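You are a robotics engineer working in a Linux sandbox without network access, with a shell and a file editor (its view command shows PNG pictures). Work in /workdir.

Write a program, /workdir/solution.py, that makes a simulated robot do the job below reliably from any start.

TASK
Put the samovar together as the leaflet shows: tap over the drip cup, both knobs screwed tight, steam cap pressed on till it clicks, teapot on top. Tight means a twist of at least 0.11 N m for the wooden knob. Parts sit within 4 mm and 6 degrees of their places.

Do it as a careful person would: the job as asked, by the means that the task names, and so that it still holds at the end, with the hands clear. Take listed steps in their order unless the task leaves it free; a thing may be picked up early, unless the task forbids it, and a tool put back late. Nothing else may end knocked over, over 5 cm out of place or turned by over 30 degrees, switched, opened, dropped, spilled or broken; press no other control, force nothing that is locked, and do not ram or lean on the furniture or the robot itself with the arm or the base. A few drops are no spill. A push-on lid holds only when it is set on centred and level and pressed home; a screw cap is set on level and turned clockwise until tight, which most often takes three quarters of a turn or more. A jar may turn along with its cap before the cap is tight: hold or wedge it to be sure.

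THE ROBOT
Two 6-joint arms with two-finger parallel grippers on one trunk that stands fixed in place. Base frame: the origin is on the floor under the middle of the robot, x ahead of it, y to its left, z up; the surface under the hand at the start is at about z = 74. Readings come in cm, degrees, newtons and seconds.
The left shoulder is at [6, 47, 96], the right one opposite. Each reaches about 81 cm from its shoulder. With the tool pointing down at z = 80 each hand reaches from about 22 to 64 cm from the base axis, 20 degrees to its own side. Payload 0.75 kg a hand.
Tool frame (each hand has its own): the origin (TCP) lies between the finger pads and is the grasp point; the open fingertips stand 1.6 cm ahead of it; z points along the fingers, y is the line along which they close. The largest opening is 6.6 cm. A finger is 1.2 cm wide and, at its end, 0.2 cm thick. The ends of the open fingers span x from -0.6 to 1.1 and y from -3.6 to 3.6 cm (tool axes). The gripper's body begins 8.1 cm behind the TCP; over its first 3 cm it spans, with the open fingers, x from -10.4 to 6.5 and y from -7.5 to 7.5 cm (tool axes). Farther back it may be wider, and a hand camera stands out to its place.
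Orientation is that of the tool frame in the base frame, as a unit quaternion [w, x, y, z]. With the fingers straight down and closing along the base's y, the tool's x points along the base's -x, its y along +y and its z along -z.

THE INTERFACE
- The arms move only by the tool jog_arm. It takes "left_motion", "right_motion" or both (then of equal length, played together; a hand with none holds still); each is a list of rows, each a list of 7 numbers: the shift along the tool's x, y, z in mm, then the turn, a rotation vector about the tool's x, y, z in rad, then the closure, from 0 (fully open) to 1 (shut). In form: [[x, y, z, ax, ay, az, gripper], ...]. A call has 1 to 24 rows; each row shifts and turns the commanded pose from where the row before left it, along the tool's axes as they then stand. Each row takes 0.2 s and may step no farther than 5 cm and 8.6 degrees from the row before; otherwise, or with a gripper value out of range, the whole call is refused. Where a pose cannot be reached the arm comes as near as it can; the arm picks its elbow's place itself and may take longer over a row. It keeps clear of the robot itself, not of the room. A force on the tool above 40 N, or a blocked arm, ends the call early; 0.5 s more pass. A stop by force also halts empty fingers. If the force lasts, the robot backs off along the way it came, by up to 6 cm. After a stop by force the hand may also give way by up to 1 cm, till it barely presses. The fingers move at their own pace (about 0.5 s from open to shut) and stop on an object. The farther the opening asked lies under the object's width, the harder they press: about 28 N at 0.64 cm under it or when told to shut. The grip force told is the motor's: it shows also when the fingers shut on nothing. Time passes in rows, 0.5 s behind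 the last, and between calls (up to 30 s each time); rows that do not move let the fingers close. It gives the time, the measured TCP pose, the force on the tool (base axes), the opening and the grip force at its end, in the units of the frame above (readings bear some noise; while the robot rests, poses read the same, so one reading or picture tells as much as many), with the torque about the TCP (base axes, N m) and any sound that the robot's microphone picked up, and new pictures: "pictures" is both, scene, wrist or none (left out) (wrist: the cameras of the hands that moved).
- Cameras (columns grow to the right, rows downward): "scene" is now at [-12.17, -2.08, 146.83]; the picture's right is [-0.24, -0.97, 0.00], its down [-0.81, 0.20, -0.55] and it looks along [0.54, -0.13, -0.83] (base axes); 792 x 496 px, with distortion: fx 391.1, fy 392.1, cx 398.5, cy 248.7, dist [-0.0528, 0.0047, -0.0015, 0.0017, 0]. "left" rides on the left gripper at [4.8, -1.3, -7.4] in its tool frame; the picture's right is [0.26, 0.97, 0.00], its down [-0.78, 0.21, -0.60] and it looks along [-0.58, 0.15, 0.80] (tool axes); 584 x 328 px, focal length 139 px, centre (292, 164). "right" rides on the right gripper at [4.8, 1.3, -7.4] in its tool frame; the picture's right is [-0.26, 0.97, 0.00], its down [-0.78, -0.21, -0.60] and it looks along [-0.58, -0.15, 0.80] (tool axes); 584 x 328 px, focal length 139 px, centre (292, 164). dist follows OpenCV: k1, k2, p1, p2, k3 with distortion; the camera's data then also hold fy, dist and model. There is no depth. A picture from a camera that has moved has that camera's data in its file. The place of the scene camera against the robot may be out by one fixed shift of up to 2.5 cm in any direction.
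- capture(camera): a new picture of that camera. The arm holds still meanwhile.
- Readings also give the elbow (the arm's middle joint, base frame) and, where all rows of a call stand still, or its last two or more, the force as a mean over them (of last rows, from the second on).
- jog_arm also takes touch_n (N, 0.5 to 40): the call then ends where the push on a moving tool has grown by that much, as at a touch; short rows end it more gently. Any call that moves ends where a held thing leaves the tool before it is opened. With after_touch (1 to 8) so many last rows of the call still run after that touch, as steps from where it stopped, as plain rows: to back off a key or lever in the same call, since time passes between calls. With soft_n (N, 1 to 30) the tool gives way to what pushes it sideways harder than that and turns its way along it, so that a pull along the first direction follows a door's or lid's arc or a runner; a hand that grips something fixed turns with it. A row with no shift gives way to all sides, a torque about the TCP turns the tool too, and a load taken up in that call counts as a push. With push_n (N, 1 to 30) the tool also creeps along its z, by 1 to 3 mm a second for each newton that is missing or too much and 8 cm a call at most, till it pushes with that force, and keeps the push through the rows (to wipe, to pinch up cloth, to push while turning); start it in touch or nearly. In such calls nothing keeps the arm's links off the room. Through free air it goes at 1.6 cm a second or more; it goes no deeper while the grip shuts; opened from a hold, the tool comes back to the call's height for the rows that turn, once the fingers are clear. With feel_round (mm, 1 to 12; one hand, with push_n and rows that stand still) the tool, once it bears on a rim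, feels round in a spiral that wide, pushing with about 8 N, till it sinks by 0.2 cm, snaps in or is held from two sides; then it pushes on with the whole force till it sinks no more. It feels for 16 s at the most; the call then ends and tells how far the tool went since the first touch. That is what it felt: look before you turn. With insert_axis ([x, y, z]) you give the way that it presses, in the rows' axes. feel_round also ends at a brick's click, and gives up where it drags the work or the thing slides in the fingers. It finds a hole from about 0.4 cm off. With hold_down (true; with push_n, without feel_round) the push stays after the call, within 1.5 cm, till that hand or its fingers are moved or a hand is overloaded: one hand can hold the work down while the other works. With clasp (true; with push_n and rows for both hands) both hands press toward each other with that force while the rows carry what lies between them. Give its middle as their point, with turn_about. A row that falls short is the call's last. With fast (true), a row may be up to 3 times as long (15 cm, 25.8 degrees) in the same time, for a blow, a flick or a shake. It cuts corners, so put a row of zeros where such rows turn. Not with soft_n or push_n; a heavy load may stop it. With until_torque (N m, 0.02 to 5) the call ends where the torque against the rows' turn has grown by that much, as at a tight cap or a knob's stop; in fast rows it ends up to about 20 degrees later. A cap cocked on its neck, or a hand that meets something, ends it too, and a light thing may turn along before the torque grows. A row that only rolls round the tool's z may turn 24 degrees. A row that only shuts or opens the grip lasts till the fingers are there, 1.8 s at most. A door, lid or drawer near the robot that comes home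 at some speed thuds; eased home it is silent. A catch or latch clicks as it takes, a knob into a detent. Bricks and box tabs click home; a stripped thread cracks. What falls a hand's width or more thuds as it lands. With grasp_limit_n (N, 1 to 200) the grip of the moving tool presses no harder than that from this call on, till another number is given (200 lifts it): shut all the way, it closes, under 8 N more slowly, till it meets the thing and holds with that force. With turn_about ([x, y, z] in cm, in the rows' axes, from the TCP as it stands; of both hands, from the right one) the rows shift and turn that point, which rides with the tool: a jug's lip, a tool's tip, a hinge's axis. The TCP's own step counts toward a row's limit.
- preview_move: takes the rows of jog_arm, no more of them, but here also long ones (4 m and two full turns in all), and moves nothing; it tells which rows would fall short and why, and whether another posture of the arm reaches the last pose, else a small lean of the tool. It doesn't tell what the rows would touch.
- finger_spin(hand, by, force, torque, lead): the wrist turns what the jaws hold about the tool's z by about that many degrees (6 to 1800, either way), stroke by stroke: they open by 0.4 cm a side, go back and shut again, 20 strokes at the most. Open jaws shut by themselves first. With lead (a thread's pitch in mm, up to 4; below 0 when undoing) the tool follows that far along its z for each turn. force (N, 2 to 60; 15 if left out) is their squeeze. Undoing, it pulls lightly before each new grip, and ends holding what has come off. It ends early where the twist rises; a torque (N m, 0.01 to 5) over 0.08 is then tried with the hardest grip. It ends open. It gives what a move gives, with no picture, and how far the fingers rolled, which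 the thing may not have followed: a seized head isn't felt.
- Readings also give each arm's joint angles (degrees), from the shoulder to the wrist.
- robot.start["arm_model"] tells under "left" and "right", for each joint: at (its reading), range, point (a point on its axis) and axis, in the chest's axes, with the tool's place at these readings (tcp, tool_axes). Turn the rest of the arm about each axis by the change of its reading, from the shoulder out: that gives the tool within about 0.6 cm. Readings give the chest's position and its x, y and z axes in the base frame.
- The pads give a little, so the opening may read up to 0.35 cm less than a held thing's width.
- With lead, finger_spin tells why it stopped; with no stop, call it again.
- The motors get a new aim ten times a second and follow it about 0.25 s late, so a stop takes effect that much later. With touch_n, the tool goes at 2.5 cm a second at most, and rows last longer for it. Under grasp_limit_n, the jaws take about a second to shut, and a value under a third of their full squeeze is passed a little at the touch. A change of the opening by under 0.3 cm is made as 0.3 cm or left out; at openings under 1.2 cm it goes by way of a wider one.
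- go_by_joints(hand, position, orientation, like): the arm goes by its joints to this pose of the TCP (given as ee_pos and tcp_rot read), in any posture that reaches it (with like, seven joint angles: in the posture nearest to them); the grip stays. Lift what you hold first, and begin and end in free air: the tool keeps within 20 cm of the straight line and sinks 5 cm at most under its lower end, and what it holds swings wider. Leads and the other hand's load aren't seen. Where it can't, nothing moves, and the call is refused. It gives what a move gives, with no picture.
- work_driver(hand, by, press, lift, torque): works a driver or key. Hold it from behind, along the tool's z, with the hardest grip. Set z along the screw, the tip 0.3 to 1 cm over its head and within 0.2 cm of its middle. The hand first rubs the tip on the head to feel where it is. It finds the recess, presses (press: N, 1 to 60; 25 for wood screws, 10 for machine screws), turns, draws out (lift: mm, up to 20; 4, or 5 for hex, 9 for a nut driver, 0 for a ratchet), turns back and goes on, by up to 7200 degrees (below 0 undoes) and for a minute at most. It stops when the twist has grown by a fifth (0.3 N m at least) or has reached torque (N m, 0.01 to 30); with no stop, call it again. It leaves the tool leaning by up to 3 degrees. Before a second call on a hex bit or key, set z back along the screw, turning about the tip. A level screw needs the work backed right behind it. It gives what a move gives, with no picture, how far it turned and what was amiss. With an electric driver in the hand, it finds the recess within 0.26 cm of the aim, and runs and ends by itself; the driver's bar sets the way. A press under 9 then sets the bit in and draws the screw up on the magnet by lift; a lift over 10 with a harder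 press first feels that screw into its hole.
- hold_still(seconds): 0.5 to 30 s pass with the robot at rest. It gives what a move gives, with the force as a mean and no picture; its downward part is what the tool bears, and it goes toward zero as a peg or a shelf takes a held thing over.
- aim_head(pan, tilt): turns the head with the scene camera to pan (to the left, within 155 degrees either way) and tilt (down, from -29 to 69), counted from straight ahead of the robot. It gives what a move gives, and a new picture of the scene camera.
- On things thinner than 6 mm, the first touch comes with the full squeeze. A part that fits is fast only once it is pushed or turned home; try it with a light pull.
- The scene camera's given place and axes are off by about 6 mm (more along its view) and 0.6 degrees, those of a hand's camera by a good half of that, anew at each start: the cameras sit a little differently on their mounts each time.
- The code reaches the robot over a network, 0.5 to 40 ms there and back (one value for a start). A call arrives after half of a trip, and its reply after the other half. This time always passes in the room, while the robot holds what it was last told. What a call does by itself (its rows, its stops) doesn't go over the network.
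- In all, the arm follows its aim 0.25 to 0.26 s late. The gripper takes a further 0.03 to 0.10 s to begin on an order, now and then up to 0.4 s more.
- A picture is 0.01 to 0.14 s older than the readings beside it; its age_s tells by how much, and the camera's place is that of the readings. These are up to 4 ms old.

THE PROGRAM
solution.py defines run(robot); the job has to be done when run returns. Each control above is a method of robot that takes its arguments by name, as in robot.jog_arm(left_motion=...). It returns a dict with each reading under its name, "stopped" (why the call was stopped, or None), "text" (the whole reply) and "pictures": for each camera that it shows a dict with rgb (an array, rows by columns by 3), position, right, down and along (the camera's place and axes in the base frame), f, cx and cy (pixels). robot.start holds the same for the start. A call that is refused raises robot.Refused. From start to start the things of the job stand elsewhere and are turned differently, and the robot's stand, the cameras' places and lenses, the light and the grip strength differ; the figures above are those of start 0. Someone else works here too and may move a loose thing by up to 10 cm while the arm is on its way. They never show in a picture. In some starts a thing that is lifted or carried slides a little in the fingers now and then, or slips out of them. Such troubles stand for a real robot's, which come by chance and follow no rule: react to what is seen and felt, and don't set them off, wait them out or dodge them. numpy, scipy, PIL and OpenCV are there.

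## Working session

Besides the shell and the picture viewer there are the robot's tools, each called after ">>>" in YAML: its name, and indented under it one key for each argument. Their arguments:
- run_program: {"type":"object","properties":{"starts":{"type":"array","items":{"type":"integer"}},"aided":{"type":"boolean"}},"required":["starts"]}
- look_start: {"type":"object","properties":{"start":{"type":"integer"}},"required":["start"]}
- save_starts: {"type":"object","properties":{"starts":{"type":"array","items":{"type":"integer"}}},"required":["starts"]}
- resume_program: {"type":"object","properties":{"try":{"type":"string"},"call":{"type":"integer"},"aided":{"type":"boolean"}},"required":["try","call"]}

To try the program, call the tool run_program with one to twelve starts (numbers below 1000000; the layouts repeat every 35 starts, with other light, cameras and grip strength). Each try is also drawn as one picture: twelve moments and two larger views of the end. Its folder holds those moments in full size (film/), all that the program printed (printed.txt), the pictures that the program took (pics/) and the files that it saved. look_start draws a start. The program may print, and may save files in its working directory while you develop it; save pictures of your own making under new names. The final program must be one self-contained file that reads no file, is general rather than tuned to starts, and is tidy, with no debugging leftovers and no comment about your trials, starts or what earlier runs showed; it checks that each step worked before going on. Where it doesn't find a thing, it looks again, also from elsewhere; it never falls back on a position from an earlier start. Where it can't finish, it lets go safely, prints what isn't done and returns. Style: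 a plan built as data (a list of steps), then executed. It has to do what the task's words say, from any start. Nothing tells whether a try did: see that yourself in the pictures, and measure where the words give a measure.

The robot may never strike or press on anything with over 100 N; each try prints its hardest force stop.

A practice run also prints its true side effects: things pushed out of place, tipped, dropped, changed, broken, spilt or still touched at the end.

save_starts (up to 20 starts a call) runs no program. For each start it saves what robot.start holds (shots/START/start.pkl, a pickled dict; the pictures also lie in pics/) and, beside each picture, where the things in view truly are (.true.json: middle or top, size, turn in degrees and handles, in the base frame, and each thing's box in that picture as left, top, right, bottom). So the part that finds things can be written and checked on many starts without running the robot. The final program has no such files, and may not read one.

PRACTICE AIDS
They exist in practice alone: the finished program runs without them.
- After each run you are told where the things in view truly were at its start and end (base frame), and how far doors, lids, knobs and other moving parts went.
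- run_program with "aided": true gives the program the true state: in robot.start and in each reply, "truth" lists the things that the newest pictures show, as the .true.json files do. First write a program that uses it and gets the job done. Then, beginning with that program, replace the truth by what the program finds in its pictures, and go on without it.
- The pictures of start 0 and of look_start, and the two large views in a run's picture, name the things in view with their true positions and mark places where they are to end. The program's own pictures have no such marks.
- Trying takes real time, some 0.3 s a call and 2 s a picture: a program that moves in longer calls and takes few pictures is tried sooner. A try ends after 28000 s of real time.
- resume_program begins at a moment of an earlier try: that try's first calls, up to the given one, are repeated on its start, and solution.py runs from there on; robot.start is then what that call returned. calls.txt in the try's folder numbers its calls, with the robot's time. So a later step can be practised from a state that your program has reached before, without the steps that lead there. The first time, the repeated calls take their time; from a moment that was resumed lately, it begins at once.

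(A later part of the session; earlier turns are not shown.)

```bash
cd /workdir/dev; wc -l src/*; cat src/90_hands.py
```

```text
    10 src/00_head.py
    70 src/10_geometry.py
    69 src/20_kinematics.py
    74 src/30_marks.py
   159 src/40_vision.py
   118 src/50_parts.py
    38 src/55_hand.py
   128 src/60_belief.py
    69 src/65_room.py
   161 src/70_arm.py
    59 src/75_grips.py
   151 src/77_finder.py
    22 src/78_plan.py
   167 src/80_rig.py
    89 src/82_survey.py
   305 src/85_planner.py
   277 src/90_hands.py
   155 src/95_job.py
  2121 total
# ---------------------------------------------------------------- handling

POKES = np.array([(0, 0)] * 2 + [turn(Z, angle)[:2, 0] * .27 for angle in (0, 180, 60, 240, 120, 300)]
                 + [turn(Z, angle)[:2, 0] * .48 for angle in range(30, 390, 60)])
ON_TABLE, HELD_BY = spread(50, .03, .2, 500), spread(.2, 50, 500, 500)
RELEASE_HEIGHTS = {'drop': .35, 'rest': .1, 'centre': .1, 'stand': -.15}  # cm over the seat
THREAD, PITCH = .6, .1  # cm that a knob goes down while it is screwed on, and in one turn
STROKE = 170.  # degrees that the wrist rolls either way
FREE_TURN, MOST_TURN = 1950, 2900  # degrees
RISING, TIGHT = .04, .155  # N m beyond the wrist's friction
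LEAN_PER_TWIST = 1.8  # cm for a N m
SCREW_PUSH = 1.5  # N
HARDEST_PRESS = 28.  # N
SHUT = .12  # cm of opening under which the fingers are empty


class Worker(Planner):
    """Picks parts up, carries them and sets them down, looking before each touch."""

    def __init__(self, robot):
        super().__init__(robot)
        self.held, self.fastened = None, []

    def forget(self, name):
        """Give up what is believed of a part, so that it is searched for anew."""
        self.belief.hang(name, None)
        self.known = [other for other in self.known if other != name]

    def check(self, hand, name):
        """Look, and insist that a part on the table is about where it was believed."""
        before = self.belief.pose(name)
        if not self.look(hand, name) and not self.belief.parents[name]:
            self.forget(name)
            raise Trouble(f'the {name} does not show where it was')
        moved = between(before, self.belief.pose(name))
        if norm(moved[:2]) > 2 or norm(moved[3:]) > .2:
            raise Trouble(f'the {name} has moved')

    def grasp(self, name, leg):
        arm, grips, belief = self.arms[leg.hand], leg.grips, self.belief

        def tool(height=0.):
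            return raised(belief.pose(name) @ leg.grip, height)

        if self.missing():
            raise Trouble('lost sight of ' + ', '.join(self.missing()))
        arm.set_fingers(grips.opening)
        self.go(leg.hand, belief.readings_for(leg.hand, tool(grips.rise + 1)))
        self.check(leg.hand, name)
        arm.glide(tool(grips.rise - 2))
        self.check(leg.hand, name)
        arm.settle(tool(grips.rise - 2), PAD, across=.13, up=.3)
        arm.glide(tool(.1))
        arm.settle(tool(), PAD, across=.15, tries=6)
        say('  pick', name, leg.hand, 'miss', between(arm.tool, tool()), arm.joints, true_gap(self, name))  #dev
        arm.bear(0)
        width = arm.set_fingers(0)
        say('  width', width)  #dev
        if not max(grips.width - .6, SHUT) < width < grips.width + 1:
            self.forget(name)
            raise Trouble(f'the fingers missed the {name}')
        belief.hang(name, leg.hand)
        belief.loosen(name, spread(.15, .1, 1.5, 1.5))

    def drag(self, name, leg):
        """Slide or turn a part where it stands, bearing some of its weight."""
        arm, belief, under = self.arms[leg.hand], self.belief, self.belief.parents[name]
        place = inv(belief.pose(under)) @ leg.goal
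        self.grasp(name, leg)
        leg = leg._replace(goal=belief.pose(under) @ place)
        arm.bear(min(leg.grips.load, BORNE_IN_SLIDING))
        for share in (0, .8, .5):
            behind = (arm.aim - arm.aims_for(arm.joints)) * [1, 0, 0, 1, 0, 1] * share
            step = between(belief.pose(name), leg.goal)
            count = int(max(norm(step[:2]), 15 * abs(step[5])) / .6) + 2
            poses = slid(belief.pose(name), leg.goal, np.arange(1, count + 1) / count) @ inv(belief.offsets[name])
            for piece in np.array_split(poses, count // 12 + 1):
                arm.send(arm.aims_for(np.array([belief.readings_for(leg.hand, pose) for pose in piece])) + behind)
                say('  drag', between(leg.goal, belief.pose(name)) * [1, 1, 1, 57, 57, 57], self.reply[leg.hand + '_width'], self.reply[leg.hand + '_contact_force'])  #dev
        belief.loosen(name, spread(.1, .1, 1, 2) if under else spread(.4, .2, 1, 6))
        self.let_go(name, leg, under)
        self.look(leg.hand, name)
        say('  dragged', between(leg.goal, belief.pose(name)) * [1, 1, 1, 57, 57, 57], true_gap(self, name))  #dev

    def lift(self, name, leg):
        arm, belief = self.arms[leg.hand], self.belief
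        lifted, self.held = raised(arm.tool, 3), (name, leg)
        belief.loads[leg.hand] = leg.grips.load
        arm.bear(leg.grips.load)
        for _ in range(3):
            if arm.tool[2, 3] < lifted[2, 3] - .7:
                arm.glide(lifted)
        point = apply(belief.pose(name) @ leg.grip, PAD[None])[0]
        belief.gauge(name, leg.hand, point, arm.tool[:3, 1], (arm.tool[:3, 3] - point) @ arm.tool[:3, 1], .04)
        self.watch(leg.hand, name, 0)
        say('  in hand', between(inv(leg.grip), belief.offsets[name]) * [1, 1, 1, 57, 57, 57], true_gap(self, name))  #dev

    def watch(self, hand, name, creep):
        """Look at a held part, which may have crept by about so much in the fingers."""
        self.belief.loosen(name, self.play(name, creep, 10 * creep))
        if self.look(hand, name) is False:
            say('UNSEEN in hand', name)  #dev

    def lower(self, hand, name, goal, depth):
        """Lower the held part till it is nearly in a seat that is depth deep, trying round about if it lands on the rim."""
        arm, belief = self.arms[hand], self.belief

        def tool(height, aside=(0, 0)):
            return shift(aside, height) @ goal() @ inv(belief.offsets[name])

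        def above():
            return belief.pose(name)[2, 3] - goal()[2, 3]

        def poke(aside, with_look):
            if with_look:
                arm.glide(tool(depth + 1))
                self.watch(hand, name, .03)
            hover = arm.before_dip(tool(depth, aside), .5)
            arm.glide(hover)
            good = arm.settle(hover, belief.offsets[name][:3, 3], across=.07 if depth else .3, up=.2)
            if depth:
                arm.dip(above() - depth + .5)
            say('  poke', aside, good, between(goal(), belief.pose(name)) * [1, 1, 1, 57, 57, 57], true_gap(self, name))  #dev

        if not depth:
            return poke((0, 0), True)
        on_rim = None
        if depth < .5:
            poke(.6 * unit(goal()[:2, 3] - belief.pose(STEPS[name].onto)[:2, 3]), True)
            belief.gauge(name, STEPS[name].onto, belief.pose(name)[:3, 3], Z, depth - above(), .02)
            on_rim = arm.joints
        for count, aside in enumerate(POKES):
            poke(aside, count % 3 == 0)
            sunk = depth - above() if on_rim is None else belief.tool(hand, on_rim)[0][2, 3] - arm.tool[2, 3]
            say(f'  sunk {sunk:.2f}')  #dev
            if sunk > min(.33, .55 * depth):
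                break
        else:
            raise Trouble(f'the {name} does not go in')
        for _ in range(int(2.5 * depth)):
            if above() > .85:
                arm.glide(tool(max(above() - .7, .5), aside), free=False)
        if above() > 1:
            raise Trouble(f'the {name} sticks')

    def fasten(self, name):
        """Take it as known that a part is fixed on its seat."""
        self.held = None
        self.belief.enter(name, shift(STEPS[name].seat), spread(.02, .04, .2, .1), STEPS[name].onto)

    def screw(self, name, leg, free_turn):
        """Turn a knob on its stud: by whole strokes for free_turn degrees, then little by little till it is tight.

        The twist would turn the lid along, so the hand leans the other way as it grows.
        """
        arm, lid = self.arms[leg.hand], self.belief.pose(STEPS[name].onto)
        self.fasten(name)
        arm.bear(-SCREW_PUSH)
        against = unit(np.cross(Z, arm.tool[:3, 3] - lid[:3, 3]))
        leaning = np.linalg.solve(jacobian(chain(leg.hand, arm.joints)), np.r_[against, 0, 0, 0])
        stud, easy, turned, twists, twist = arm.tool[:3, 3], arm.aim, 0, [], 0
        while twist < TIGHT:
            if turned > MOST_TURN:
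                self.belief.hang(name, leg.hand)
                self.held = name, leg
                raise Trouble(f'the {name} does not get tight')
            if arm.aim[5] > STROKE - (60 if twist > RISING else 5):
                arm.send(np.r_[easy[:5], arm.aim[5] - 7 * twist][None])
                arm.set_fingers(leg.grips.width + .8)
                arm.roll(-STROKE)
                easy = arm.lowered(arm.aim, PITCH * (twist < RISING))
                arm.send(easy[None])
                arm.set_fingers(0)
            step = min(STROKE - arm.aim[5], 3 if twist > RISING else max(free_turn - turned, 6))
            if step > 6:
                arm.roll(arm.aim[5] + step, until_torque=2 * TIGHT)
            else:
                arm.send(np.r_[(easy + leaning * LEAN_PER_TWIST * twist * (twist > RISING))[:5], arm.aim[5] + step][None])
            turned += step
            easy = easy + leaning * ((stud - arm.tool[:3, 3]) @ against) * min(step / 60, .6)
            twists.append(self.reply[leg.hand + '_wrist_torque'][2])
            twist = np.mean(twists[-3:]) - min(np.median(twists), .05)
            if twist > RISING or step > 6: say(f'  TURN {turned:.0f} {twists[-1]} {twist:.3f}', self.reply[leg.hand + '_contact_force'], arm.tool[:3, 3] - self.belief.pose(name)[:3, 3])  #dev
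        self.fastened.append(name)

    def press(self, name, leg, snaps):
        """Push a cap down, little by little, till a snap is heard."""
        arm = self.arms[leg.hand]
        free, forces = arm.aims_for(arm.joints), []
        while self.snaps == snaps:
            forces.append(arm.send(np.array([arm.lowered(arm.aim, .2)] * 3))[leg.hand + '_mean force'][2])
            say('  press', forces[-1], arm.tool[2, 3])  #dev
            if self.snaps == snaps and (forces[-1] > HARDEST_PRESS or len(forces) > 16):
                arm.send(np.linspace(arm.aim, free, 4))
                raise Trouble(f'the {name} does not click')
        self.fasten(name)
        self.fastened.append(name)

    def let_go(self, name, leg, onto):
        arm, belief = self.arms[leg.hand], self.belief
        self.held = None
        if belief.parents[name] == leg.hand:
            belief.hang(name, onto)
            belief.loosen(name, spread(.2, .15, 2, 1))
        else:
            belief.loosen(onto, spread(.1, .02, .2, 5))
            belief.loosen('urn', spread(.05, .02, .2, 2))
            belief.pin(name, leg.hand, shift((arm.tool @ inv(leg.grip) - belief.pose(name))[:3, 3]) @ belief.pose(name), HELD_BY)
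        if onto is None:
            belief.pin(name, None, leg.goal, ON_TABLE)
        belief.loads[leg.hand] = 0
        arm.bear(0)
        arm.set_fingers(min(self.reply[leg.hand + '_width'] + 1.1, leg.grips.opening))
        say('  opened', between(belief.pose(name) @ leg.grip, arm.tool) * [1, 1, 1, 57, 57, 57])  #dev
        arm.glide(raised(arm.tool, leg.grips.rise), pace=.5, free=False)

    def deliver(self, name, leg):
        """Take the held part to the leg's end, and leave it there."""
        arm, belief, snaps = self.arms[leg.hand], self.belief, self.snaps
        step = STEPS[name] if leg.final else Step(name, None, None, 0., 'stand')
        place, thread = inv(belief.pose(step.onto)) @ leg.goal, THREAD * (step.finish == 'screw')

        def goal():
            return belief.pose(step.onto) @ raised(place, thread)

        self.go(leg.hand, belief.readings_for(leg.hand, raised(goal() @ inv(belief.offsets[name]), step.depth + 2.5)))
        self.watch(leg.hand, name, .1)
        self.lower(leg.hand, name, goal, step.depth - thread)
        if step.finish == 'screw':
            self.screw(name, leg, FREE_TURN)
        elif step.finish == 'press':
            self.press(name, leg, snaps)
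        else:
            arm.dip(belief.pose(name)[2, 3] - goal()[2, 3] - RELEASE_HEIGHTS[step.finish], resistance=3)
        say('  down', between(goal(), belief.pose(name)) * [1, 1, 1, 57, 57, 57])  #dev
        self.let_go(name, leg, step.onto)
        seen = self.look(leg.hand, step.onto if name in self.fastened else name)
        say('  placed', name, seen, between(goal(), belief.pose(name)) * [1, 1, 1, 57, 57, 57], true_gap(self, name))  #dev
        if leg.final and PARTS[name].turns == ANY_TURN:
            belief.offsets[name] = belief.offsets[name] @ turn(Z, -heading(belief.offsets[name][:3, 0]))

    def screw_on(self, name, leg):
        """Finish a knob that was left on its stud."""
        self.grasp(name, leg)
        self.screw(name, leg, 0)
        self.let_go(name, leg, STEPS[name].onto)
        self.look(leg.hand, STEPS[name].onto)

    def carry(self, name, leg):
        """Take a part along one leg of its way. A wide one will hide its seat, so that is looked at first."""
        say('LEG', name, leg.hand, f'cost {leg.cost:.1f}', leg.final, self.belief.pose(name)[:3, 3].round(), '->', leg.goal[:3, 3].round(), f'yaw {heading(leg.goal[:3, 0]):.0f} lean {lean(leg.goal):.0f} tilt {180 - lean(leg.goal @ leg.grip):.0f}')  #dev
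        onto = STEPS[name].onto if leg.final else None
        place = inv(self.belief.pose(onto)) @ leg.goal
        if onto and PARTS[name].shape.radius > 6 and not self.belief.parents[name]:
            self.go(leg.hand, self.belief.readings_for(leg.hand, raised(leg.goal @ leg.grip, STEPS[name].depth + 1)))
            self.look(leg.hand)
        self.grasp(name, leg)
        self.lift(name, leg)
        self.deliver(name, leg._replace(goal=self.belief.pose(onto) @ place))

    def recover(self):
        """After trouble: get both hands empty and clear of all things."""
        for hand, arm in self.arms.items():
            name, leg = self.held if self.held and self.held[1].hand == hand else (None, None)
            width = self.reply[hand + '_width']
            if name and width < max(leg.grips.width - .6, SHUT):
                self.held = None
            if not (name and self.held):
                for rider in [child for child, parent in self.belief.parents.items() if parent == hand and child in PARTS]:
                    self.forget(rider)
                self.belief.loads[hand] = arm.load = 0
                if arm.closure == 1:
                    arm.set_fingers(min(width + 1.5, WIDEST))
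            if clearance(*arm_balls(hand, arm.joints, hand_balls(width)), self.things()) < 2 or arm.adrift:
                arm.glide(raised(arm.tool, 6), free=False)
            if name and self.held:
                self.deliver(name, self.leg_aside(name, leg))
```

```bash
cd /workdir/dev; cat src/95_job.py; cat src/78_plan.py; cat src/80_rig.py
```

```text
# ---------------------------------------------------------------- the job

TRIES = 6
ELBOW_ROOM = Shape(20, [], [(0, 0, 13, 0, 20)])


class Builder(Worker):
    """Carries out the steps of the plan."""

    def unblock(self, name, plan, keep_clear, depth):
        """Move aside a part that leaves plan no room for this one. False: there is none."""
        other = self.blocker(name, plan) if depth < 2 else None
        if other:
            self.stage(other, keep_clear + [(ELBOW_ROOM, shift(self.belief.pose(name)[:2, 3], TABLE))], depth + 1)
        return bool(other)

    def stage(self, name, keep_clear, depth=0, insist=True):
        """Move a part till it can be taken straight to its seat when its turn comes; returns that last leg."""
        def plan(without=()):
            return self.next_leg(name, without, keep_clear)

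        for _ in range(6):
            leg = plan()
            if leg.final or np.isinf(leg.cost) and not insist:
                return leg
            if np.isfinite(leg.cost):
                self.carry(name, leg)
            elif self.lifting_place(name) is not None:
                self.slide(name, self.lifting_place(name), keep_clear, depth)
            elif not self.unblock(name, plan, keep_clear, depth):
                break
        raise Trouble(f'no way leads the {name} to its seat')

    def stage_all(self, name, path, keep_clear):
        """Clear a part's path, and make sure that it will put no other part out of reach."""
        for other in self.loose():
            pose = self.belief.pose(other)
            if other not in (name, 'foot'):
                in_the_way = gaps_to(name, path, [(PARTS[other].shape, pose)]).min() < 1.2
                self.stage(other, keep_clear, insist=in_the_way or name != 'foot')

    def slide(self, name, goal, keep_clear=(), depth=0):
        def plan(without=()):
            return self.slide_leg(name, goal, without)

        path = slid(self.belief.pose(name), goal, np.linspace(0, 1, 16))
        keep_clear = list(keep_clear) + [(PARTS[name].shape, pose) for pose in path]
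        if depth == 0:
            self.stage_all(name, path, keep_clear)
        for _ in range(4):
            leg = plan()
            if np.isfinite(leg.cost):
                say('SLIDE', name, leg.hand, f'cost {leg.cost:.1f}', leg.final, self.belief.pose(name)[:3, 3], f'yaw {heading(self.belief.pose(name)[:3, 0]):.0f} ->', leg.goal[:3, 3], f'yaw {heading(leg.goal[:3, 0]):.0f} tilt {180 - lean(leg.goal @ leg.grip):.0f}')  #dev
                return self.drag(name, leg)
            if not self.unblock(name, plan, keep_clear, depth):
                break
        raise Trouble(f'no room to take hold of the {name}')

    def set_up(self, name):
        """Slide the foot till it stands where both hands can build on it."""
        for _ in range(7):
            if not self.choose_site():
                return
            self.slide(name, self.site)
        raise Trouble(f'the {name} does not follow')

    def bring(self, name):
        if name == 'urn':
            self.stage_all(name, self.seat(name)[None], [])
        on_its_stud = STEPS[name].finish == 'screw' and self.belief.parents[name] == STEPS[name].onto
        (self.screw_on if on_its_stud else self.carry)(name, self.stage(name, []))

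    def seated(self, name):
        """Whether a part is down on its seat, however it is turned."""
        step = STEPS[name]
        if self.belief.parents[name] != step.onto or step.finish in ('screw', 'press'):
            return name in self.fastened
        if step.finish == 'centre':
            for hand in HANDS:
                self.park(hand)
            self.look('scene')
        offset = inv(self.seat(name)) @ self.belief.pose(name)
        say('  misfit', name, between(np.eye(4), offset) * [1, 1, 1, 57, 57, 57], true_gap(self, name))  #dev
        if offset[2, 3] > .45 or lean(offset) > 4.5 or norm(offset[:2, 3]) > 1.2:
            return False
        self.belief.pin(name, step.onto, self.seat(name), spread(50 if step.finish == 'centre' else .15, .05, 1, 500))
        return True

    def better_pose(self, name, strictness):
        """Where a seated part ought to be; None if it is there within this share of what the task allows."""
        pose, turns = self.belief.pose(name), PARTS[name].turns
        offset = inv(self.seat(name)) @ pose
        askew = 0 if turns == ANY_TURN else min(wrap(heading(offset[:3, 0]) - np.array(turns)), key=abs)
        aside = (self.seat(name) - pose)[:2, 3] * (STEPS[name].finish == 'centre')
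        if abs(askew) > 6 * strictness or norm(aside) > .4 * strictness:
            return nudge(pose, np.r_[aside, 0, 0, 0, -np.radians(askew)])
        return None

    def put(self, name):
        """Bring a part to its seat, and set it right there."""
        self.done = [other for other in self.done if other != name]
        for strictness in (.55, .55, .65, .8, 1):
            if not self.seated(name):
                self.bring(name)
            elif self.better_pose(name, strictness) is not None:
                self.slide(name, self.better_pose(name, strictness), depth=2)
            else:
                return self.done.append(name)
        raise Trouble(f'the {name} does not sit well')

    def do(self, step):
        if self.missing():
            self.survey()
        if step.finish == 'slide':
            self.set_up(step.part)
            self.done.append(step.part)
            return
        for name in (step.part, *step.disturbs):
            self.put(name)

    def attempt(self, step):
        """Carry out a step, mending what goes wrong on the way. False: it can't be done."""
        for tries in range(TRIES):
            try:
                if tries:
                    self.recover()
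                checkpoint(self, step)  #dev
                self.do(step)
                return True
            except Trouble as trouble:
                say('TROUBLE', trouble)  #dev
                print(f'{step.part}: {trouble}')
        return False

    def withdraw(self):
        """End with both hands empty and parked."""
        for _ in range(TRIES):
            try:
                self.recover()
                for hand in HANDS:
                    self.park(hand)
                return
            except Trouble as trouble:
                print(f'withdrawing: {trouble}')


def run(robot):
    builder = Builder(robot)
    builder.wake()
    for step in PLAN:
        if not builder.attempt(step):
            break
    builder.withdraw()
    undone = builder.loose()
    print('Not done: ' + ', '.join(undone) if undone else 'The samovar is put together.')
# ---------------------------------------------------------------- the plan
# Each step: a part, what it goes onto, its seat there, how deep it sinks from the first touch
# to the seat, how it is left there, and the parts that this may shift, which are checked again afterwards.

Step = namedtuple('Step', 'part onto seat depth finish disturbs', defaults=[()])
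BODY = ('urn', 'tap key', 'ring lid')

PLAN = [
    Step('foot', None, (0, 0, 0), 0., 'slide'),
    Step('ash pan', 'foot', (0, 0, 2.2), 4., 'rest'),
    Step('grate', 'foot', (0, 0, 4.4), 1.8, 'rest'),
    Step('urn', 'foot', (0, 0, 5.4), .8, 'rest'),
    Step('tap key', 'urn', (*SOCKET, 4.15), 2.35, 'drop'),
    Step('ring lid', 'urn', (0, 0, 12.4), 5., 'rest'),
    Step('first knob', 'ring lid', (*STUDS[0], 1.), .8, 'screw', BODY),
    Step('second knob', 'ring lid', (*STUDS[1], 1.), .8, 'screw', BODY),
    Step('steam cap', 'ring lid', (*NIPPLE, 1.), .85, 'press', BODY),
    Step('crown', 'ring lid', (0, 0, 3.4), 2., 'rest'),
    Step('teapot', 'crown', (0, 0, 3.19), 1.3, 'centre'),
    Step('teapot lid', 'teapot', (0, 0, 7.3), .6, 'rest', ('teapot',)),
]
STEPS = {step.part: step for step in PLAN}
# ---------------------------------------------------------------- rig

PARKED = {hand: solve(hand, shift(26, SHOULDERS[hand][1], 109) @ DOWN) for hand in HANDS}
MODEL_ERROR = spread(.035, .05, .3, .3)
SLIPPED, PUSHED = spread(.6, .6, 6, 6), spread(2, .03, .2, 8)


class Rig:
    """The robot's arms and cameras, and what they have shown so far."""

    def __init__(self, robot):
        self.robot, self.belief, self.reply = robot, Belief(), robot.start
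        self.known, self.twins, self.handled, self.snaps = [], {}, set(), 0
        for hand in HANDS:
            self.belief.read(hand, read_joints(robot.start, hand))
            mount = inv(read_pose(robot.start, hand)) @ Picture(robot.start['pictures'][hand]).pose
            self.belief.enter(hand + ' camera', mount, spread(.3, .35, .25, .25), hand)
        self.arms = {hand: Arm(hand, self.call, self.belief) for hand in HANDS}

    def call(self, control, **arguments):
        try:
            self.reply = getattr(self.robot, control)(**arguments)
        except self.robot.Refused as refusal:
            raise Trouble(f'a move was refused: {refusal}') from None
        self.snaps += any(sound in (self.reply.get('heard') or '') for sound in ('snap', 'click'))
        for hand in HANDS:
            self.belief.read(hand, read_joints(self.reply, hand))
        record(self, control, arguments)  #dev
        return self.reply

    def things(self, without=()):
        return [(PARTS[name].shape, self.belief.pose(name)) for name in self.known if name not in without]

    def play(self, name, slide, swing):
        """The covariance of a held part's slip between the pads, by so many cm and degrees."""
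        pads = self.belief.pose(self.belief.parents[name]) @ shift(PAD)
        x, y, z = pads[:3, :3].T
        ways = np.array([np.r_[x, 0, 0, 0] * slide, np.r_[z, 0, 0, 0] * slide,
                         np.r_[np.cross(y, self.belief.pose(name)[:3, 3] - pads[:3, 3]), y] * np.radians(swing)])
        return ways.T @ ways

    def picture(self, source):
        """A new picture of the scene camera or of a hand's, with the robot itself masked."""
        shot = self.robot.capture(camera=source)
        record_shot(self, shot)  #dev
        picture = Picture(shot['pictures'][source], self.belief.pose(source + ' camera'))
        picture.camera = source + ' camera'
        if source in HANDS:
            for hull, side in itertools.product(FINGER_HULLS, (1, -1)):
                corners = apply(self.arms[source].tool, (np.array(hull) + Y * self.reply[source + '_width'] / 2) * [1, side, 1])
                cv2.fillConvexPoly(picture.free, cv2.convexHull(np.clip(picture.project(corners), -3e3, 3e3).astype(np.int32)), 0)
            picture.free = cv2.erode(picture.free, np.ones((5, 5)))
            picture.free[285:] = 0
        hide_platform(picture)
        balls = [ball for hand in HANDS if hand != source for ball in zip(*arm_balls(hand, self.arms[hand].joints, hand_balls(WIDEST)))]
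        return covered(picture, [(Shape(0, [], [(0, 0, radius, -radius, radius)]), shift(middle)) for middle, radius in balls])

    def calibrate(self, hand, data):
        """Learn where a hand's camera sits from a picture of its open fingers."""
        picture = Picture(data)
        picture.camera = hand + ' camera'
        return self.spot(picture, hand, finger_shape(hand), needed=.6)

    def spot(self, picture, name, shape, starts=None, needed=.45, slack=np.zeros((6, 6))):
        """Fit a thing from the best of starts, or near where it is believed, and learn from the fit. None: too little of it shows.

        slack is the covariance of a move that it may have made unnoticed.
        """
        picture.pose, prior = self.belief.pose(picture.camera), self.belief.pose(name)
        screens = self.things([name])
        count = len(placed_marks(picture, shape, prior, screens)[0])
        if count < 18:
            return None
        doubt = self.belief.relation(name, picture.camera)[1] + slack
        loose = 3 * doubt + 4 * MODEL_ERROR
        pixel = norm(prior[:3, 3] + prior[:3, 2] * shape.height - picture.pose[:3, 3]) / picture.focal[0]
        span, swing = 2.8 * np.sqrt(np.linalg.eigvalsh(doubt[:3, :3])[-1]), 2.3 * np.sqrt(doubt[5, 5])
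        pitch = min(5 * pixel / max(shape.radius, 1), .25)
        if not starts and (span > 3 * pixel or swing > pitch):
            yaws = np.degrees(np.arange(-int(swing / pitch), int(swing / pitch) + 1) * pitch)
            starts = [prior] + search(picture, shape, prior, span, yaws, screens, (-.9, 0, .9) if span > 1.5 else (0,), 4)
        fits = [refine(picture, shape, start, prior, loose, screens) for start in starts or [prior]]
        pose, information, share, seen = max(fits, key=lambda fit: fit[2] * min(fit[3], count))
        if shape is LID and seen:
            pose = best_turn(picture, LID_PINS, pose, min(swing + .03, .5), screens)
            pose, information, share, seen = refine(picture, shape, pose, prior, loose, screens, ROUNDS[2:])
        step = between(prior, pose)
        blur = inv(np.eye(6) + information @ MODEL_ERROR)
        information, pull = blur @ information, blur @ (information + inv(loose)) @ step
        surprise = step @ inv(loose) @ step
        good = bool(share > needed and seen > .6 * count and surprise < 12)
        trace_spot(self, picture, picture.camera, name, shape, screens, pose, step, share, seen, count, surprise, good)  #dev
        if good:
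            if slack.any():
                self.belief.loosen(name, slack)
            self.belief.learn(name, picture.camera, information, pull)
        return good

    def weigh_twin(self, picture, name):
        """Gather evidence on whether a part on the table stands as believed or half a turn round."""
        shape, pose = PARTS[name].shape, self.belief.pose(name)
        picture.pose, poses = self.belief.pose(picture.camera), (pose, swung(shape, pose, 180))
        fits = [refine(picture, shape, start, start, spread(.5, .1, 1, 3), self.things([name]))[2:] for start in poses]
        if max(share for share, _ in fits) > .45:
            self.twins[name] += evidence(*fits[0]) - evidence(*fits[1])
            say('    twin', name, self.twins[name])  #dev
        if self.twins[name] < 0:
            self.belief.enter(name, poses[1], spread(.5, .03, .2, 4))
            self.twins[name] *= -1
        if self.twins[name] > 40:
            del self.twins[name]

    def find(self, picture, name, middle=(50, 0), span=66):
        """Search a picture for a part on the table, and take it up into the belief."""
        part, picture.pose = PARTS[name], self.belief.pose(picture.camera)
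        self.known = [other for other in self.known if other != name]
        say('   find', name)  #dev
        rests = part.rests + part.falls * (name in self.handled)
        found = locate(covered(picture, self.things([name, *self.belief.riders(name)])), tones(picture), part, rests, middle, span)
        if found:
            fitted, resting = found
            faceless = part.turns == ANY_TURN and lean(resting) < 45
            self.belief.enter(name, resting, spread(2, .03, .2, .1 if faceless else 8))
            self.known = [other for other in PARTS if other in self.known or other == name]
            self.spot(picture, name, part.shape, [fitted], needed=.3)
            if part.turns == ONE_WAY or lean(resting) > 45:
                self.twins[name] = 0.
                self.weigh_twin(picture, name)
        return bool(found)

    def study(self, picture):
        """Learn from all parts in a picture; tells for each whether it is where it was believed."""
        eye, zoom = picture.pose[:3, 3], picture.focal[0] / 139
        reach = {name: norm(self.belief.pose(name)[:3, 3] - eye) / zoom for name in self.known}
        order = sorted(self.known, key=lambda name: reach[name] / PARTS[name].shape.radius ** .5)
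        seen = {name: self.spot(picture, name, PARTS[name].shape) for name in order if reach[name] < 25 + 5 * PARTS[name].shape.radius}
        for name, good in seen.items():
            pose = self.belief.pose(name)
            if good is None or self.belief.parents[name]:
                continue
            if not good and vanished(covered(picture, self.things([name])), tones(picture), PARTS[name].shape, pose):
                say('VANISHED', name)  #dev
                seen[name] = self.find(picture, name, pose[:2, 3], 14)
            elif name in self.twins:
                self.weigh_twin(picture, name)
        return seen

    def look(self, source, name=None):
        """Learn from a new picture; tells whether the named part shows, where it was believed or nearby."""
        picture = self.picture(source)
        good = self.study(picture).get(name)
        if good is not False or name not in self.known:
            return good
        shape, pose, parent = PARTS[name].shape, self.belief.pose(name), self.belief.parents[name]
        if parent in HANDS:
            pads = self.belief.pose(parent) @ shift(PAD)
            slides = np.array([shift(x, 0, z) for x, z in itertools.product((-.5, 0, .5), repeat=2)])
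            guesses = [(shape, slides, .4, 2)]
            if shape is CAP:
                guesses += [(CAP_BEFORE_BRASS, slides[[4]], .1, 1), (CAP_BEFORE_BRASS, slides, .4, 2)]
            if shape.radius > 4:
                guesses += [(shape, turn(Y, range(-32, 33, 4)), .4, 16)]
            return any(self.spot(picture, name, looks, list(pads @ slips @ inv(pads) @ pose), .58, self.play(name, slide, swing))
                       for looks, slips, slide, swing in guesses)
        if self.spot(picture, name, shape, needed=.55, slack=SLIPPED if parent else PUSHED):
            return True
        return not parent and self.find(picture, name, pose[:2, 3], 14)
```

```bash
cd /workdir/dev; cat src/70_arm.py src/60_belief.py src/75_grips.py
```

```text
# ---------------------------------------------------------------- arm

SAG = np.array([0, -.1, -.5, -.1, .17, 0])  # degrees by which each joint rests off its aim
FRICTION = np.array([.15, .23, .3, .2, .15, .2])  # degrees by which it trails its aim
SAG_PER_TORQUE = np.array([0, .19, .29, .5, .3, 0])
FRICTION_PER_TORQUE = np.array([0, .09, .02, 0, 0, 0])
JUMP = np.array([.07, .1, .12, .16, .14, .12])  # scatter of the place where a joint sticks again


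class Trouble(Exception):
    """Something went wrong that a new try may mend."""


class Arm:
    """Moves one arm, making up for the sag and the friction of its joints."""

    def __init__(self, hand, call, belief):
        self.hand, self.call, self.belief = hand, call, belief
        self.closure = self.load = 0.
        self.lose_aim()

    @property
    def joints(self):
        return self.belief.joints[self.hand]

    @property
    def tool(self):
        return self.belief.pose(self.hand)

    def aims_for(self, wanted, ways=0):
        """The aims that bring the joints to these readings from the sides given, or hold them there."""
        strain = torques(self.hand, wanted, self.load)
        friction = np.diff(self.lags, axis=0)[0] / 2 + FRICTION_PER_TORQUE * abs(strain)
        return wanted - self.lags.mean(0) - SAG_PER_TORQUE * strain + ways * friction

    def lose_aim(self):
        """After a stop the commanded pose is known only roughly, and the lags learnt on the way may be wrong."""
        self.aim, self.adrift = self.joints, True
        self.lags = np.array([SAG - FRICTION, SAG + FRICTION])

    def jump(self, joints):
        """Command these joints outright; only for free air."""
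        tool = chain(self.hand, joints)[-1]
        self.call('go_by_joints', hand=self.hand, position=tool[:3, 3].tolist(),
                  orientation=np.roll(Rotation.from_matrix(tool[:3, :3]).as_quat(), 1).tolist(),
                  like=np.insert(joints * READING_SIGNS[self.hand], 2, 0).tolist())
        self.aim, self.adrift = joints, False

    def send(self, aims, **options):
        """Play one row for each set of joint aims."""
        aims = np.clip(aims, *END_STOPS)
        lead = int(abs((aims[0] - self.aim) * JOINT_SWEEP)[:3].sum() / 4)
        if lead:
            self.send(np.linspace(self.aim, aims[0], lead + 2)[1:-1])
        tools = chain(self.hand, np.vstack([self.aim, aims]))[-1]
        steps = inv(tools[:-1]) @ tools[1:]
        rows = np.c_[steps[:, :3, 3] * 10, Rotation.from_matrix(steps[:, :3, :3]).as_rotvec(), [self.closure] * len(steps)]
        reply = self.call('jog_arm', **{self.hand + '_motion': rows.tolist()}, **options)
        self.aim = aims[-1]
        if reply['stopped']:
            self.lose_aim()
            raise Trouble(f"the {self.hand} arm was stopped: {reply['stopped']}")
        return reply

    def follow(self, wanted, moving=None, free=True):
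        """Pass through these joint readings, a row each. In free air the lags are learnt from the outcome."""
        steps = np.diff(np.vstack([self.joints, wanted]), axis=0)
        way = abs(steps).sum(0)
        ways = np.sign(steps) * (way > .1 if moving is None else moving)
        aims = self.aims_for(wanted, ways)
        self.send(np.vstack([aims, aims[-1]]))
        if free:
            miss = np.clip(self.joints - wanted[-1], -2, 2) * .7
            self.lags += miss * np.array([ways[-1] > 0, ways[-1] < 0]) + miss * (way > 3) * np.array([ways[-1] < 0, ways[-1] > 0])
            band = np.clip(np.diff(self.lags, axis=0)[0] / 2, .3 * FRICTION, 2 * FRICTION + .3)
            self.lags = np.where(ways[-1] > 0, self.lags[0] + band, self.lags[1] - band) + np.array([-band, band])

    def travel(self, corners):
        """Go through joint corners, easing in and out of each stretch."""
        if self.adrift:
            self.jump(self.aim)
        for corner in corners:
            tools = chain(self.hand, np.linspace(self.joints, corner, 9))[-1]
            steps = np.array([between(a, b) for a, b in zip(tools, tools[1:])])
            rows = int(12 * max(norm(steps[:, :3], axis=1).max() / 3.6, norm(steps[:, 3:], axis=1).max() / .12)) + 2
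            pieces = rows // 24 + 1
            for end in np.linspace(self.joints, corner, pieces + 1)[1:]:
                self.follow(self.joints + np.outer(eased(min(rows // pieces + 1, 23)), end - self.joints))

    def glide(self, tool, pace=.8, free=True):
        """Go straight to a true pose nearby, by about pace cm a row."""
        start, step = self.tool, between(self.tool, tool)
        rows = min(int(max(norm(step[:3]), 15 * norm(step[3:])) / pace) + 1, 23)
        wanted = np.array([self.belief.readings_for(self.hand, nudge(start, step * share)) for share in eased(rows)])
        if abs(np.diff(np.vstack([self.joints, wanted]), axis=0)).max() > 12:
            raise Trouble('a straight move would swing the arm')
        self.follow(wanted, free=free)

    def settle(self, tool, point=(0, 0, 0), across=.08, up=.15, tries=12):
        """Inch on till a point of the tool's frame lies where this pose puts it, stirring few joints each time."""
        weights = 1 / np.r_[across, across, up, np.radians([.7] * 3)]
        for _ in range(tries):
            miss = between(self.tool @ shift(point), tool @ shift(point)) * weights
            if max(norm(miss[:2]), abs(miss[2]), norm(miss[3:])) < 1:
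                return True
            slopes = self.belief.slopes(self.hand, (self.tool @ shift(point))[:3, 3])
            slopes = slopes[:, self.belief.slots[self.hand]][:, LASTING] * weights[:, None]
            choices = []
            for moving in np.array(list(itertools.product((0, 1), repeat=6))[1:]):
                used = slopes * moving
                change = np.linalg.solve(used.T @ used + .3 * np.eye(6), used.T @ miss)
                choices.append((norm(used @ change - miss) ** 2 + .5 * norm(used * JUMP) ** 2, change, moving))
            _, change, moving = min(choices, key=lambda choice: choice[0])
            before = self.joints  #dev
            self.follow(self.joints[None] + change, moving)
            say('      inch', miss / weights * [1, 1, 1, 57, 57, 57], 'want', change, 'got', self.joints - before)  #dev
        return False

    def before_dip(self, tool, height):
        """The pose about so high over this one from which a dip leads to it."""
        slopes = jacobian(chain(self.hand, solve(self.hand, tool)))[:, 1]
        return nudge(tool, slopes * height / slopes[2])

    def dip(self, drop, resistance=6.):
        """Sink by the shoulder alone, which strays least. False: the hand met resistance (N) before that."""
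        start, aim = self.tool[2, 3], self.aims_for(self.joints, np.eye(6)[1])
        asked, forces, behind = 0., [], []
        while start - self.tool[2, 3] < drop:
            asked += .2
            forces.append(self.send(np.array([self.lowered(aim, asked)] * 3))[self.hand + '_mean force'][2])
            behind.append(asked - start + self.tool[2, 3])
            say(f'      dip {asked:.1f} {start - self.tool[2, 3]:.2f} F {forces[-1]}')  #dev
            if len(forces) > 2 and forces[-1] - np.median(forces[:-2]) > resistance and behind[-1] > behind[-3] + .2 or behind[-1] > 1.6:
                return False
        return True

    def lowered(self, aim, drop):
        """These aims with the shoulder's changed so that the tool sinks by drop."""
        return aim - np.eye(6)[1] * drop / jacobian(chain(self.hand, self.joints))[2, 1]

    def roll(self, angle, **options):
        """Turn the last joint alone."""
        rows = int(abs(angle - self.aim[5]) / 23) + 1
        return self.send(np.linspace(self.aim, np.r_[self.aim[:5], angle], rows + 1)[1:], **options)

    def bear(self, load, joints=None):
        """Change smoothly to bearing this load, where the arm is or at the given readings."""
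        self.load = load
        aim = self.aims_for(self.joints if joints is None else joints)
        rows = min(int(norm((aim - self.aim) * JOINT_SWEEP) / .7) + 1, 22)
        self.send(np.vstack([np.linspace(self.aim, aim, rows + 1)[1:], aim, aim]))

    def set_fingers(self, opening, **options):
        """Open or shut the fingers; returns the opening that they reach."""
        self.closure = float(np.clip(1 - opening / WIDEST, 0, 1))
        return self.send(np.array([self.aim] * 3), **options)[self.hand + '_width']


def eased(count):
    shares = np.arange(1, count + 1) / count
    return shares * shares * (3 - 2 * shares)
# ---------------------------------------------------------------- belief

# An arm's flaws: lasting and passing joint errors (degrees), give under its own weight and
# under a newton of load, and errors of its mount and links.
FLAWS = np.r_[1, 1, 1, 1.8, 1.8, 2.2, .12, .12, .12, .2, .2, .2, .1, .1, .4, .015, .02, .08, .12, .12, .12, .15, .12, .12]
LASTING, PASSING, GIVE, BUILD = slice(0, 6), slice(6, 12), slice(12, 18), slice(18, 24)


class Belief:
    """A Kalman filter over the arms' flaws and the poses of things, each of which may ride on another."""

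    def __init__(self):
        self.doubt = np.zeros((0, 0))
        self.slots, self.parents, self.offsets, self.joints = {}, {}, {}, {}
        self.flaws = {hand: np.zeros(len(FLAWS)) for hand in HANDS}
        self.loads = dict.fromkeys(HANDS, 0.)
        for hand in HANDS:
            self.reserve(hand, np.diag(FLAWS ** 2))

    def reserve(self, name, doubt):
        if name not in self.slots:
            self.slots[name] = slice(len(self.doubt), len(self.doubt) + len(doubt))
            self.doubt = np.pad(self.doubt, (0, len(doubt)))
        slot = self.slots[name]
        self.doubt[slot] = self.doubt[:, slot] = 0
        self.doubt[slot, slot] = doubt

    def enter(self, name, offset, doubt, parent=None):
        self.reserve(name, doubt)
        self.parents[name], self.offsets[name] = parent, offset

    def swap(self, name, other):
        for table in (self.slots, self.parents, self.offsets):
            table[name], table[other] = table[other], table[name]

    def riders(self, name):
        """All that rides on a thing, and on that in turn."""
        return [rider for child, parent in self.parents.items() if parent == name for rider in [child, *self.riders(child)]]

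    def loosen(self, name, doubt):
        """Allow for a move of a thing, whose covariance is given in base axes."""
        axes = np.kron(np.eye(2), self.pose(self.parents[name])[:3, :3])
        self.doubt[self.slots[name], self.slots[name]] += axes.T @ doubt @ axes

    def read(self, hand, joints):
        """Take new joint readings; the passing errors fade with the way gone."""
        way = abs(joints - self.joints.get(hand, joints))
        kept = np.exp(-(way + way.mean()) / 25)
        rows = np.arange(len(self.doubt))[self.slots[hand]][PASSING]
        self.doubt[rows] *= kept[:, None]
        self.doubt[:, rows] *= kept
        self.doubt[rows, rows] += (1 - kept ** 2) * FLAWS[PASSING] ** 2
        self.flaws[hand][PASSING] *= kept
        self.joints[hand] = joints

    def tool(self, hand, joints):
        """The true pose of the tool at these readings, and its nudge for each flaw."""
        flaws = self.flaws[hand]
        frames = chain(hand, joints + flaws[LASTING] + flaws[PASSING])
        turns, lever = jacobian(frames), frames[-1][:3, 3] - SHOULDERS[hand]
        give = (turns * -turns[2] / [1, .3, .3, 1, .15, 1])[:, [1, 2, 4]]
        give = np.hstack([give, give * self.loads[hand]])
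        build = np.zeros((6, 6))
        build[:3] = np.c_[np.eye(3), np.radians(np.cross(X, lever)), frames[1][:3, 2], frames[2][:3, 2]]
        build[3, 3] = np.radians(1)
        return nudge(frames[-1], give @ flaws[GIVE] + build @ flaws[BUILD]), np.hstack([turns, turns, give, build])

    def readings_for(self, hand, tool):
        """The joint readings at which the tool truly has this pose."""
        errors, wanted = self.flaws[hand][LASTING] + self.flaws[hand][PASSING], tool
        for _ in range(3):
            joints = solve(hand, wanted) - errors
            wanted = nudge(chain(hand, joints + errors)[-1], between(self.tool(hand, joints)[0], tool))
        return joints

    def pose(self, name):
        if name is None:
            return np.eye(4)
        if name in HANDS:
            return self.tool(name, self.joints[name])[0]
        return self.pose(self.parents[name]) @ self.offsets[name]

    def slopes(self, name, origin):
        """How the state's errors move a thing, as a nudge about origin."""
        if name is None:
            return np.zeros((6, len(self.doubt)))
        if name in HANDS:
            out, (pose, own) = self.slopes(None, origin), self.tool(name, self.joints[name])
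        else:
            parent = self.pose(self.parents[name])
            out, pose = self.slopes(self.parents[name], origin), parent @ self.offsets[name]
            own = np.kron(np.eye(2), parent[:3, :3])
        out[:, self.slots[name]] += np.vstack([own[:3] + np.cross(own[3:].T, origin - pose[:3, 3]).T, own[3:]])
        return out

    def relation(self, name, other):
        """The slopes of a thing's pose against another's, and its doubt."""
        origin = self.pose(name)[:3, 3]
        slopes = self.slopes(name, origin) - self.slopes(other, origin)
        return slopes, slopes @ self.doubt @ slopes.T

    def hang(self, name, parent):
        """Let a thing ride on another from now on."""
        frame, change = self.pose(parent), np.eye(len(self.doubt))
        change[self.slots[name]] = np.kron(np.eye(2), frame[:3, :3].T) @ self.relation(name, parent)[0]
        self.doubt = change @ self.doubt @ change.T
        self.offsets[name], self.parents[name] = inv(frame) @ self.pose(name), parent

    def learn(self, name, other, information, pull):
        """Take a measurement of a thing against another, as its information and that times the nudge found."""
        slopes, doubt = self.relation(name, other)
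        gain = self.doubt @ slopes.T @ inv(np.eye(6) + information @ doubt)
        self.doubt = self.doubt - gain @ information @ slopes @ self.doubt
        self.doubt = (self.doubt + self.doubt.T) / 2
        change = gain @ pull
        for hand in HANDS:
            self.flaws[hand] += change[self.slots[hand]]
        for thing, offset in self.offsets.items():
            self.offsets[thing] = nudge(offset, change[self.slots[thing]])

    def gauge(self, name, other, point, way, by, error):
        """Take it as known, within error, that a point of a thing lies farther along a way than believed."""
        slopes = np.r_[way, np.cross(point - self.pose(name)[:3, 3], way)] / error
        self.learn(name, other, np.outer(slopes, slopes), slopes * by / error)

    def pin(self, name, other, pose, doubt):
        """Take it as known, within doubt, that a thing has this pose while the other is where it is believed."""
        self.learn(name, other, inv(doubt), inv(doubt) @ between(self.pose(name), pose))
# ---------------------------------------------------------------- grips

Grips = namedtuple('Grips', 'tools width opening rise load')
ANY_TURN, ONE_WAY, UPRIGHT = tuple(range(0, 360, 15)), (0,), shift(0, 0, TABLE)
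NO_LIFTING = 99.  # the load of a grip that serves only to slide or turn a part
# turns: those that leave the part as it was; rests: the ways in which it may be laid out; falls: those in which it may land
Part = namedtuple('Part', 'shape tone turns grips rests falls', defaults=[[UPRIGHT], []])


def grips(shape, places, width, opening, azimuths=ONE_WAY, tilts=(0, 10, 20, 30, 40, 48, 54), load=0., pad=PAD):
    """Tool poses in a part's frame that put the pads on both sides of a place, along its y, and clear the part."""
    tilts = sorted({sign * tilt for tilt in tilts for sign in (1, -1)})
    tools = np.array([turn(Z, azimuth) @ place @ turn(Y, tilt) @ DOWN @ shift(-pad)
                      for place in places for azimuth in azimuths for tilt in tilts])
    balls = hand_balls(opening)
    tools = tools[clearance(apply(tools, balls[:, :3]), balls[:, 3], [(shape, np.eye(4))], False) > .02]
    return Grips(tools, width, opening, shape.height - places[0][2, 3] + 3.5, load)


def across(shape, z, width, opening, **options):
    return grips(shape, [shift(0, 0, z)], width, opening, **options)


def on_wall(shape, radius, z, width, opening, **options):
    return grips(shape, [shift(0, radius, z), shift(0, -radius, z)], width, opening, **options)


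def lying(height, axis, tilt):
    return shift(0, 0, TABLE + height) @ turn(axis, tilt)


ALL_ROUND = (0, 15, 35, 45, 55, 70, 90, 110, 125, 135, 143)
KNOB_PART = Part(KNOB, 'brown', ANY_TURN, [
    across(KNOB, 2.3, 2.5, 4.4, tilts=ALL_ROUND, pad=PAD * Z),
    grips(KNOB, [shift(0, 0, 1.8) @ turn(X, side) for side in (90, -90)], 3.6, 5.4, tilts=(0,), pad=.9 * Z)],
    rests=[UPRIGHT, lying(1.26, Y, 92)])
KEY_PART = Part(KEY, 'brass', (0, 180), [
    across(KEY, 4.6, .54, 2.8, tilts=(0, 10, 20, 30, 40, 48, 54, 75)),
    across(KEY, 4.5, 3.2, 5., azimuths=(90,), tilts=(48, 54, 100), pad=np.array([.3, 0, 1.25]))],
    falls=[lying(1.35, X, 99.5), lying(.44, Y, 75)])
CAP_PART = Part(CAP, 'brass', ANY_TURN, [across(CAP, 1.2, 1.9, 3.8, tilts=(0, 10, 20, 30, 40, 48, 54, 70, 90, 110, 135))],
                falls=[lying(.94, Y, 89), lying(1.79, Y, 135.5)])
PARTS = {
    'leaflet': Part(LEAFLET, 'white', ONE_WAY, []),
    'urn': Part(URN, 'brass', ONE_WAY, [across(URN, 15.8, 4.8, WIDEST, azimuths=ANY_TURN, load=6.8),
                                        across(URN, 17.2, 4.8, WIDEST, azimuths=ANY_TURN, tilts=(0, 15, 30), load=NO_LIFTING)]),
    'foot': Part(FOOT, 'brass', ONE_WAY, [on_wall(FOOT, 3.9, 5.1, .65, 2.6, azimuths=ANY_TURN, load=3.)]),
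    'ring lid': Part(LID, 'brass', ONE_WAY, [across(LID, 2.25, 5.9, WIDEST, azimuths=ANY_TURN, load=2.)]),
    'teapot': Part(TEAPOT, 'white', ONE_WAY, [across(TEAPOT, 7.8, 5.3, WIDEST, azimuths=ANY_TURN, load=1.5)]),
    'crown': Part(CROWN, 'brass', ANY_TURN, [on_wall(CROWN, 4.15, 4.3, .25, 2., load=.8)]),
    'key block': Part(BLOCK, 'wood', (0, 180), []),
    'grate': Part(GRATE, 'black', ANY_TURN, [across(GRATE, 1.7, 1.2, 3., load=.8)]),
    'teapot lid': Part(TEAPOT_LID, 'white', ANY_TURN, [across(TEAPOT_LID, 2.5, 1.56, 3.4)]),
    'ash pan': Part(PAN, 'steel', ANY_TURN, [across(PAN, 1.4, 1.1, 2.4, tilts=(0, 8, 16)), across(PAN, 1.3, 5.2, WIDEST)]),
    'tap key': KEY_PART,
    'first knob': KNOB_PART,
    'second knob': KNOB_PART,
    'steam cap': CAP_PART,
}
```

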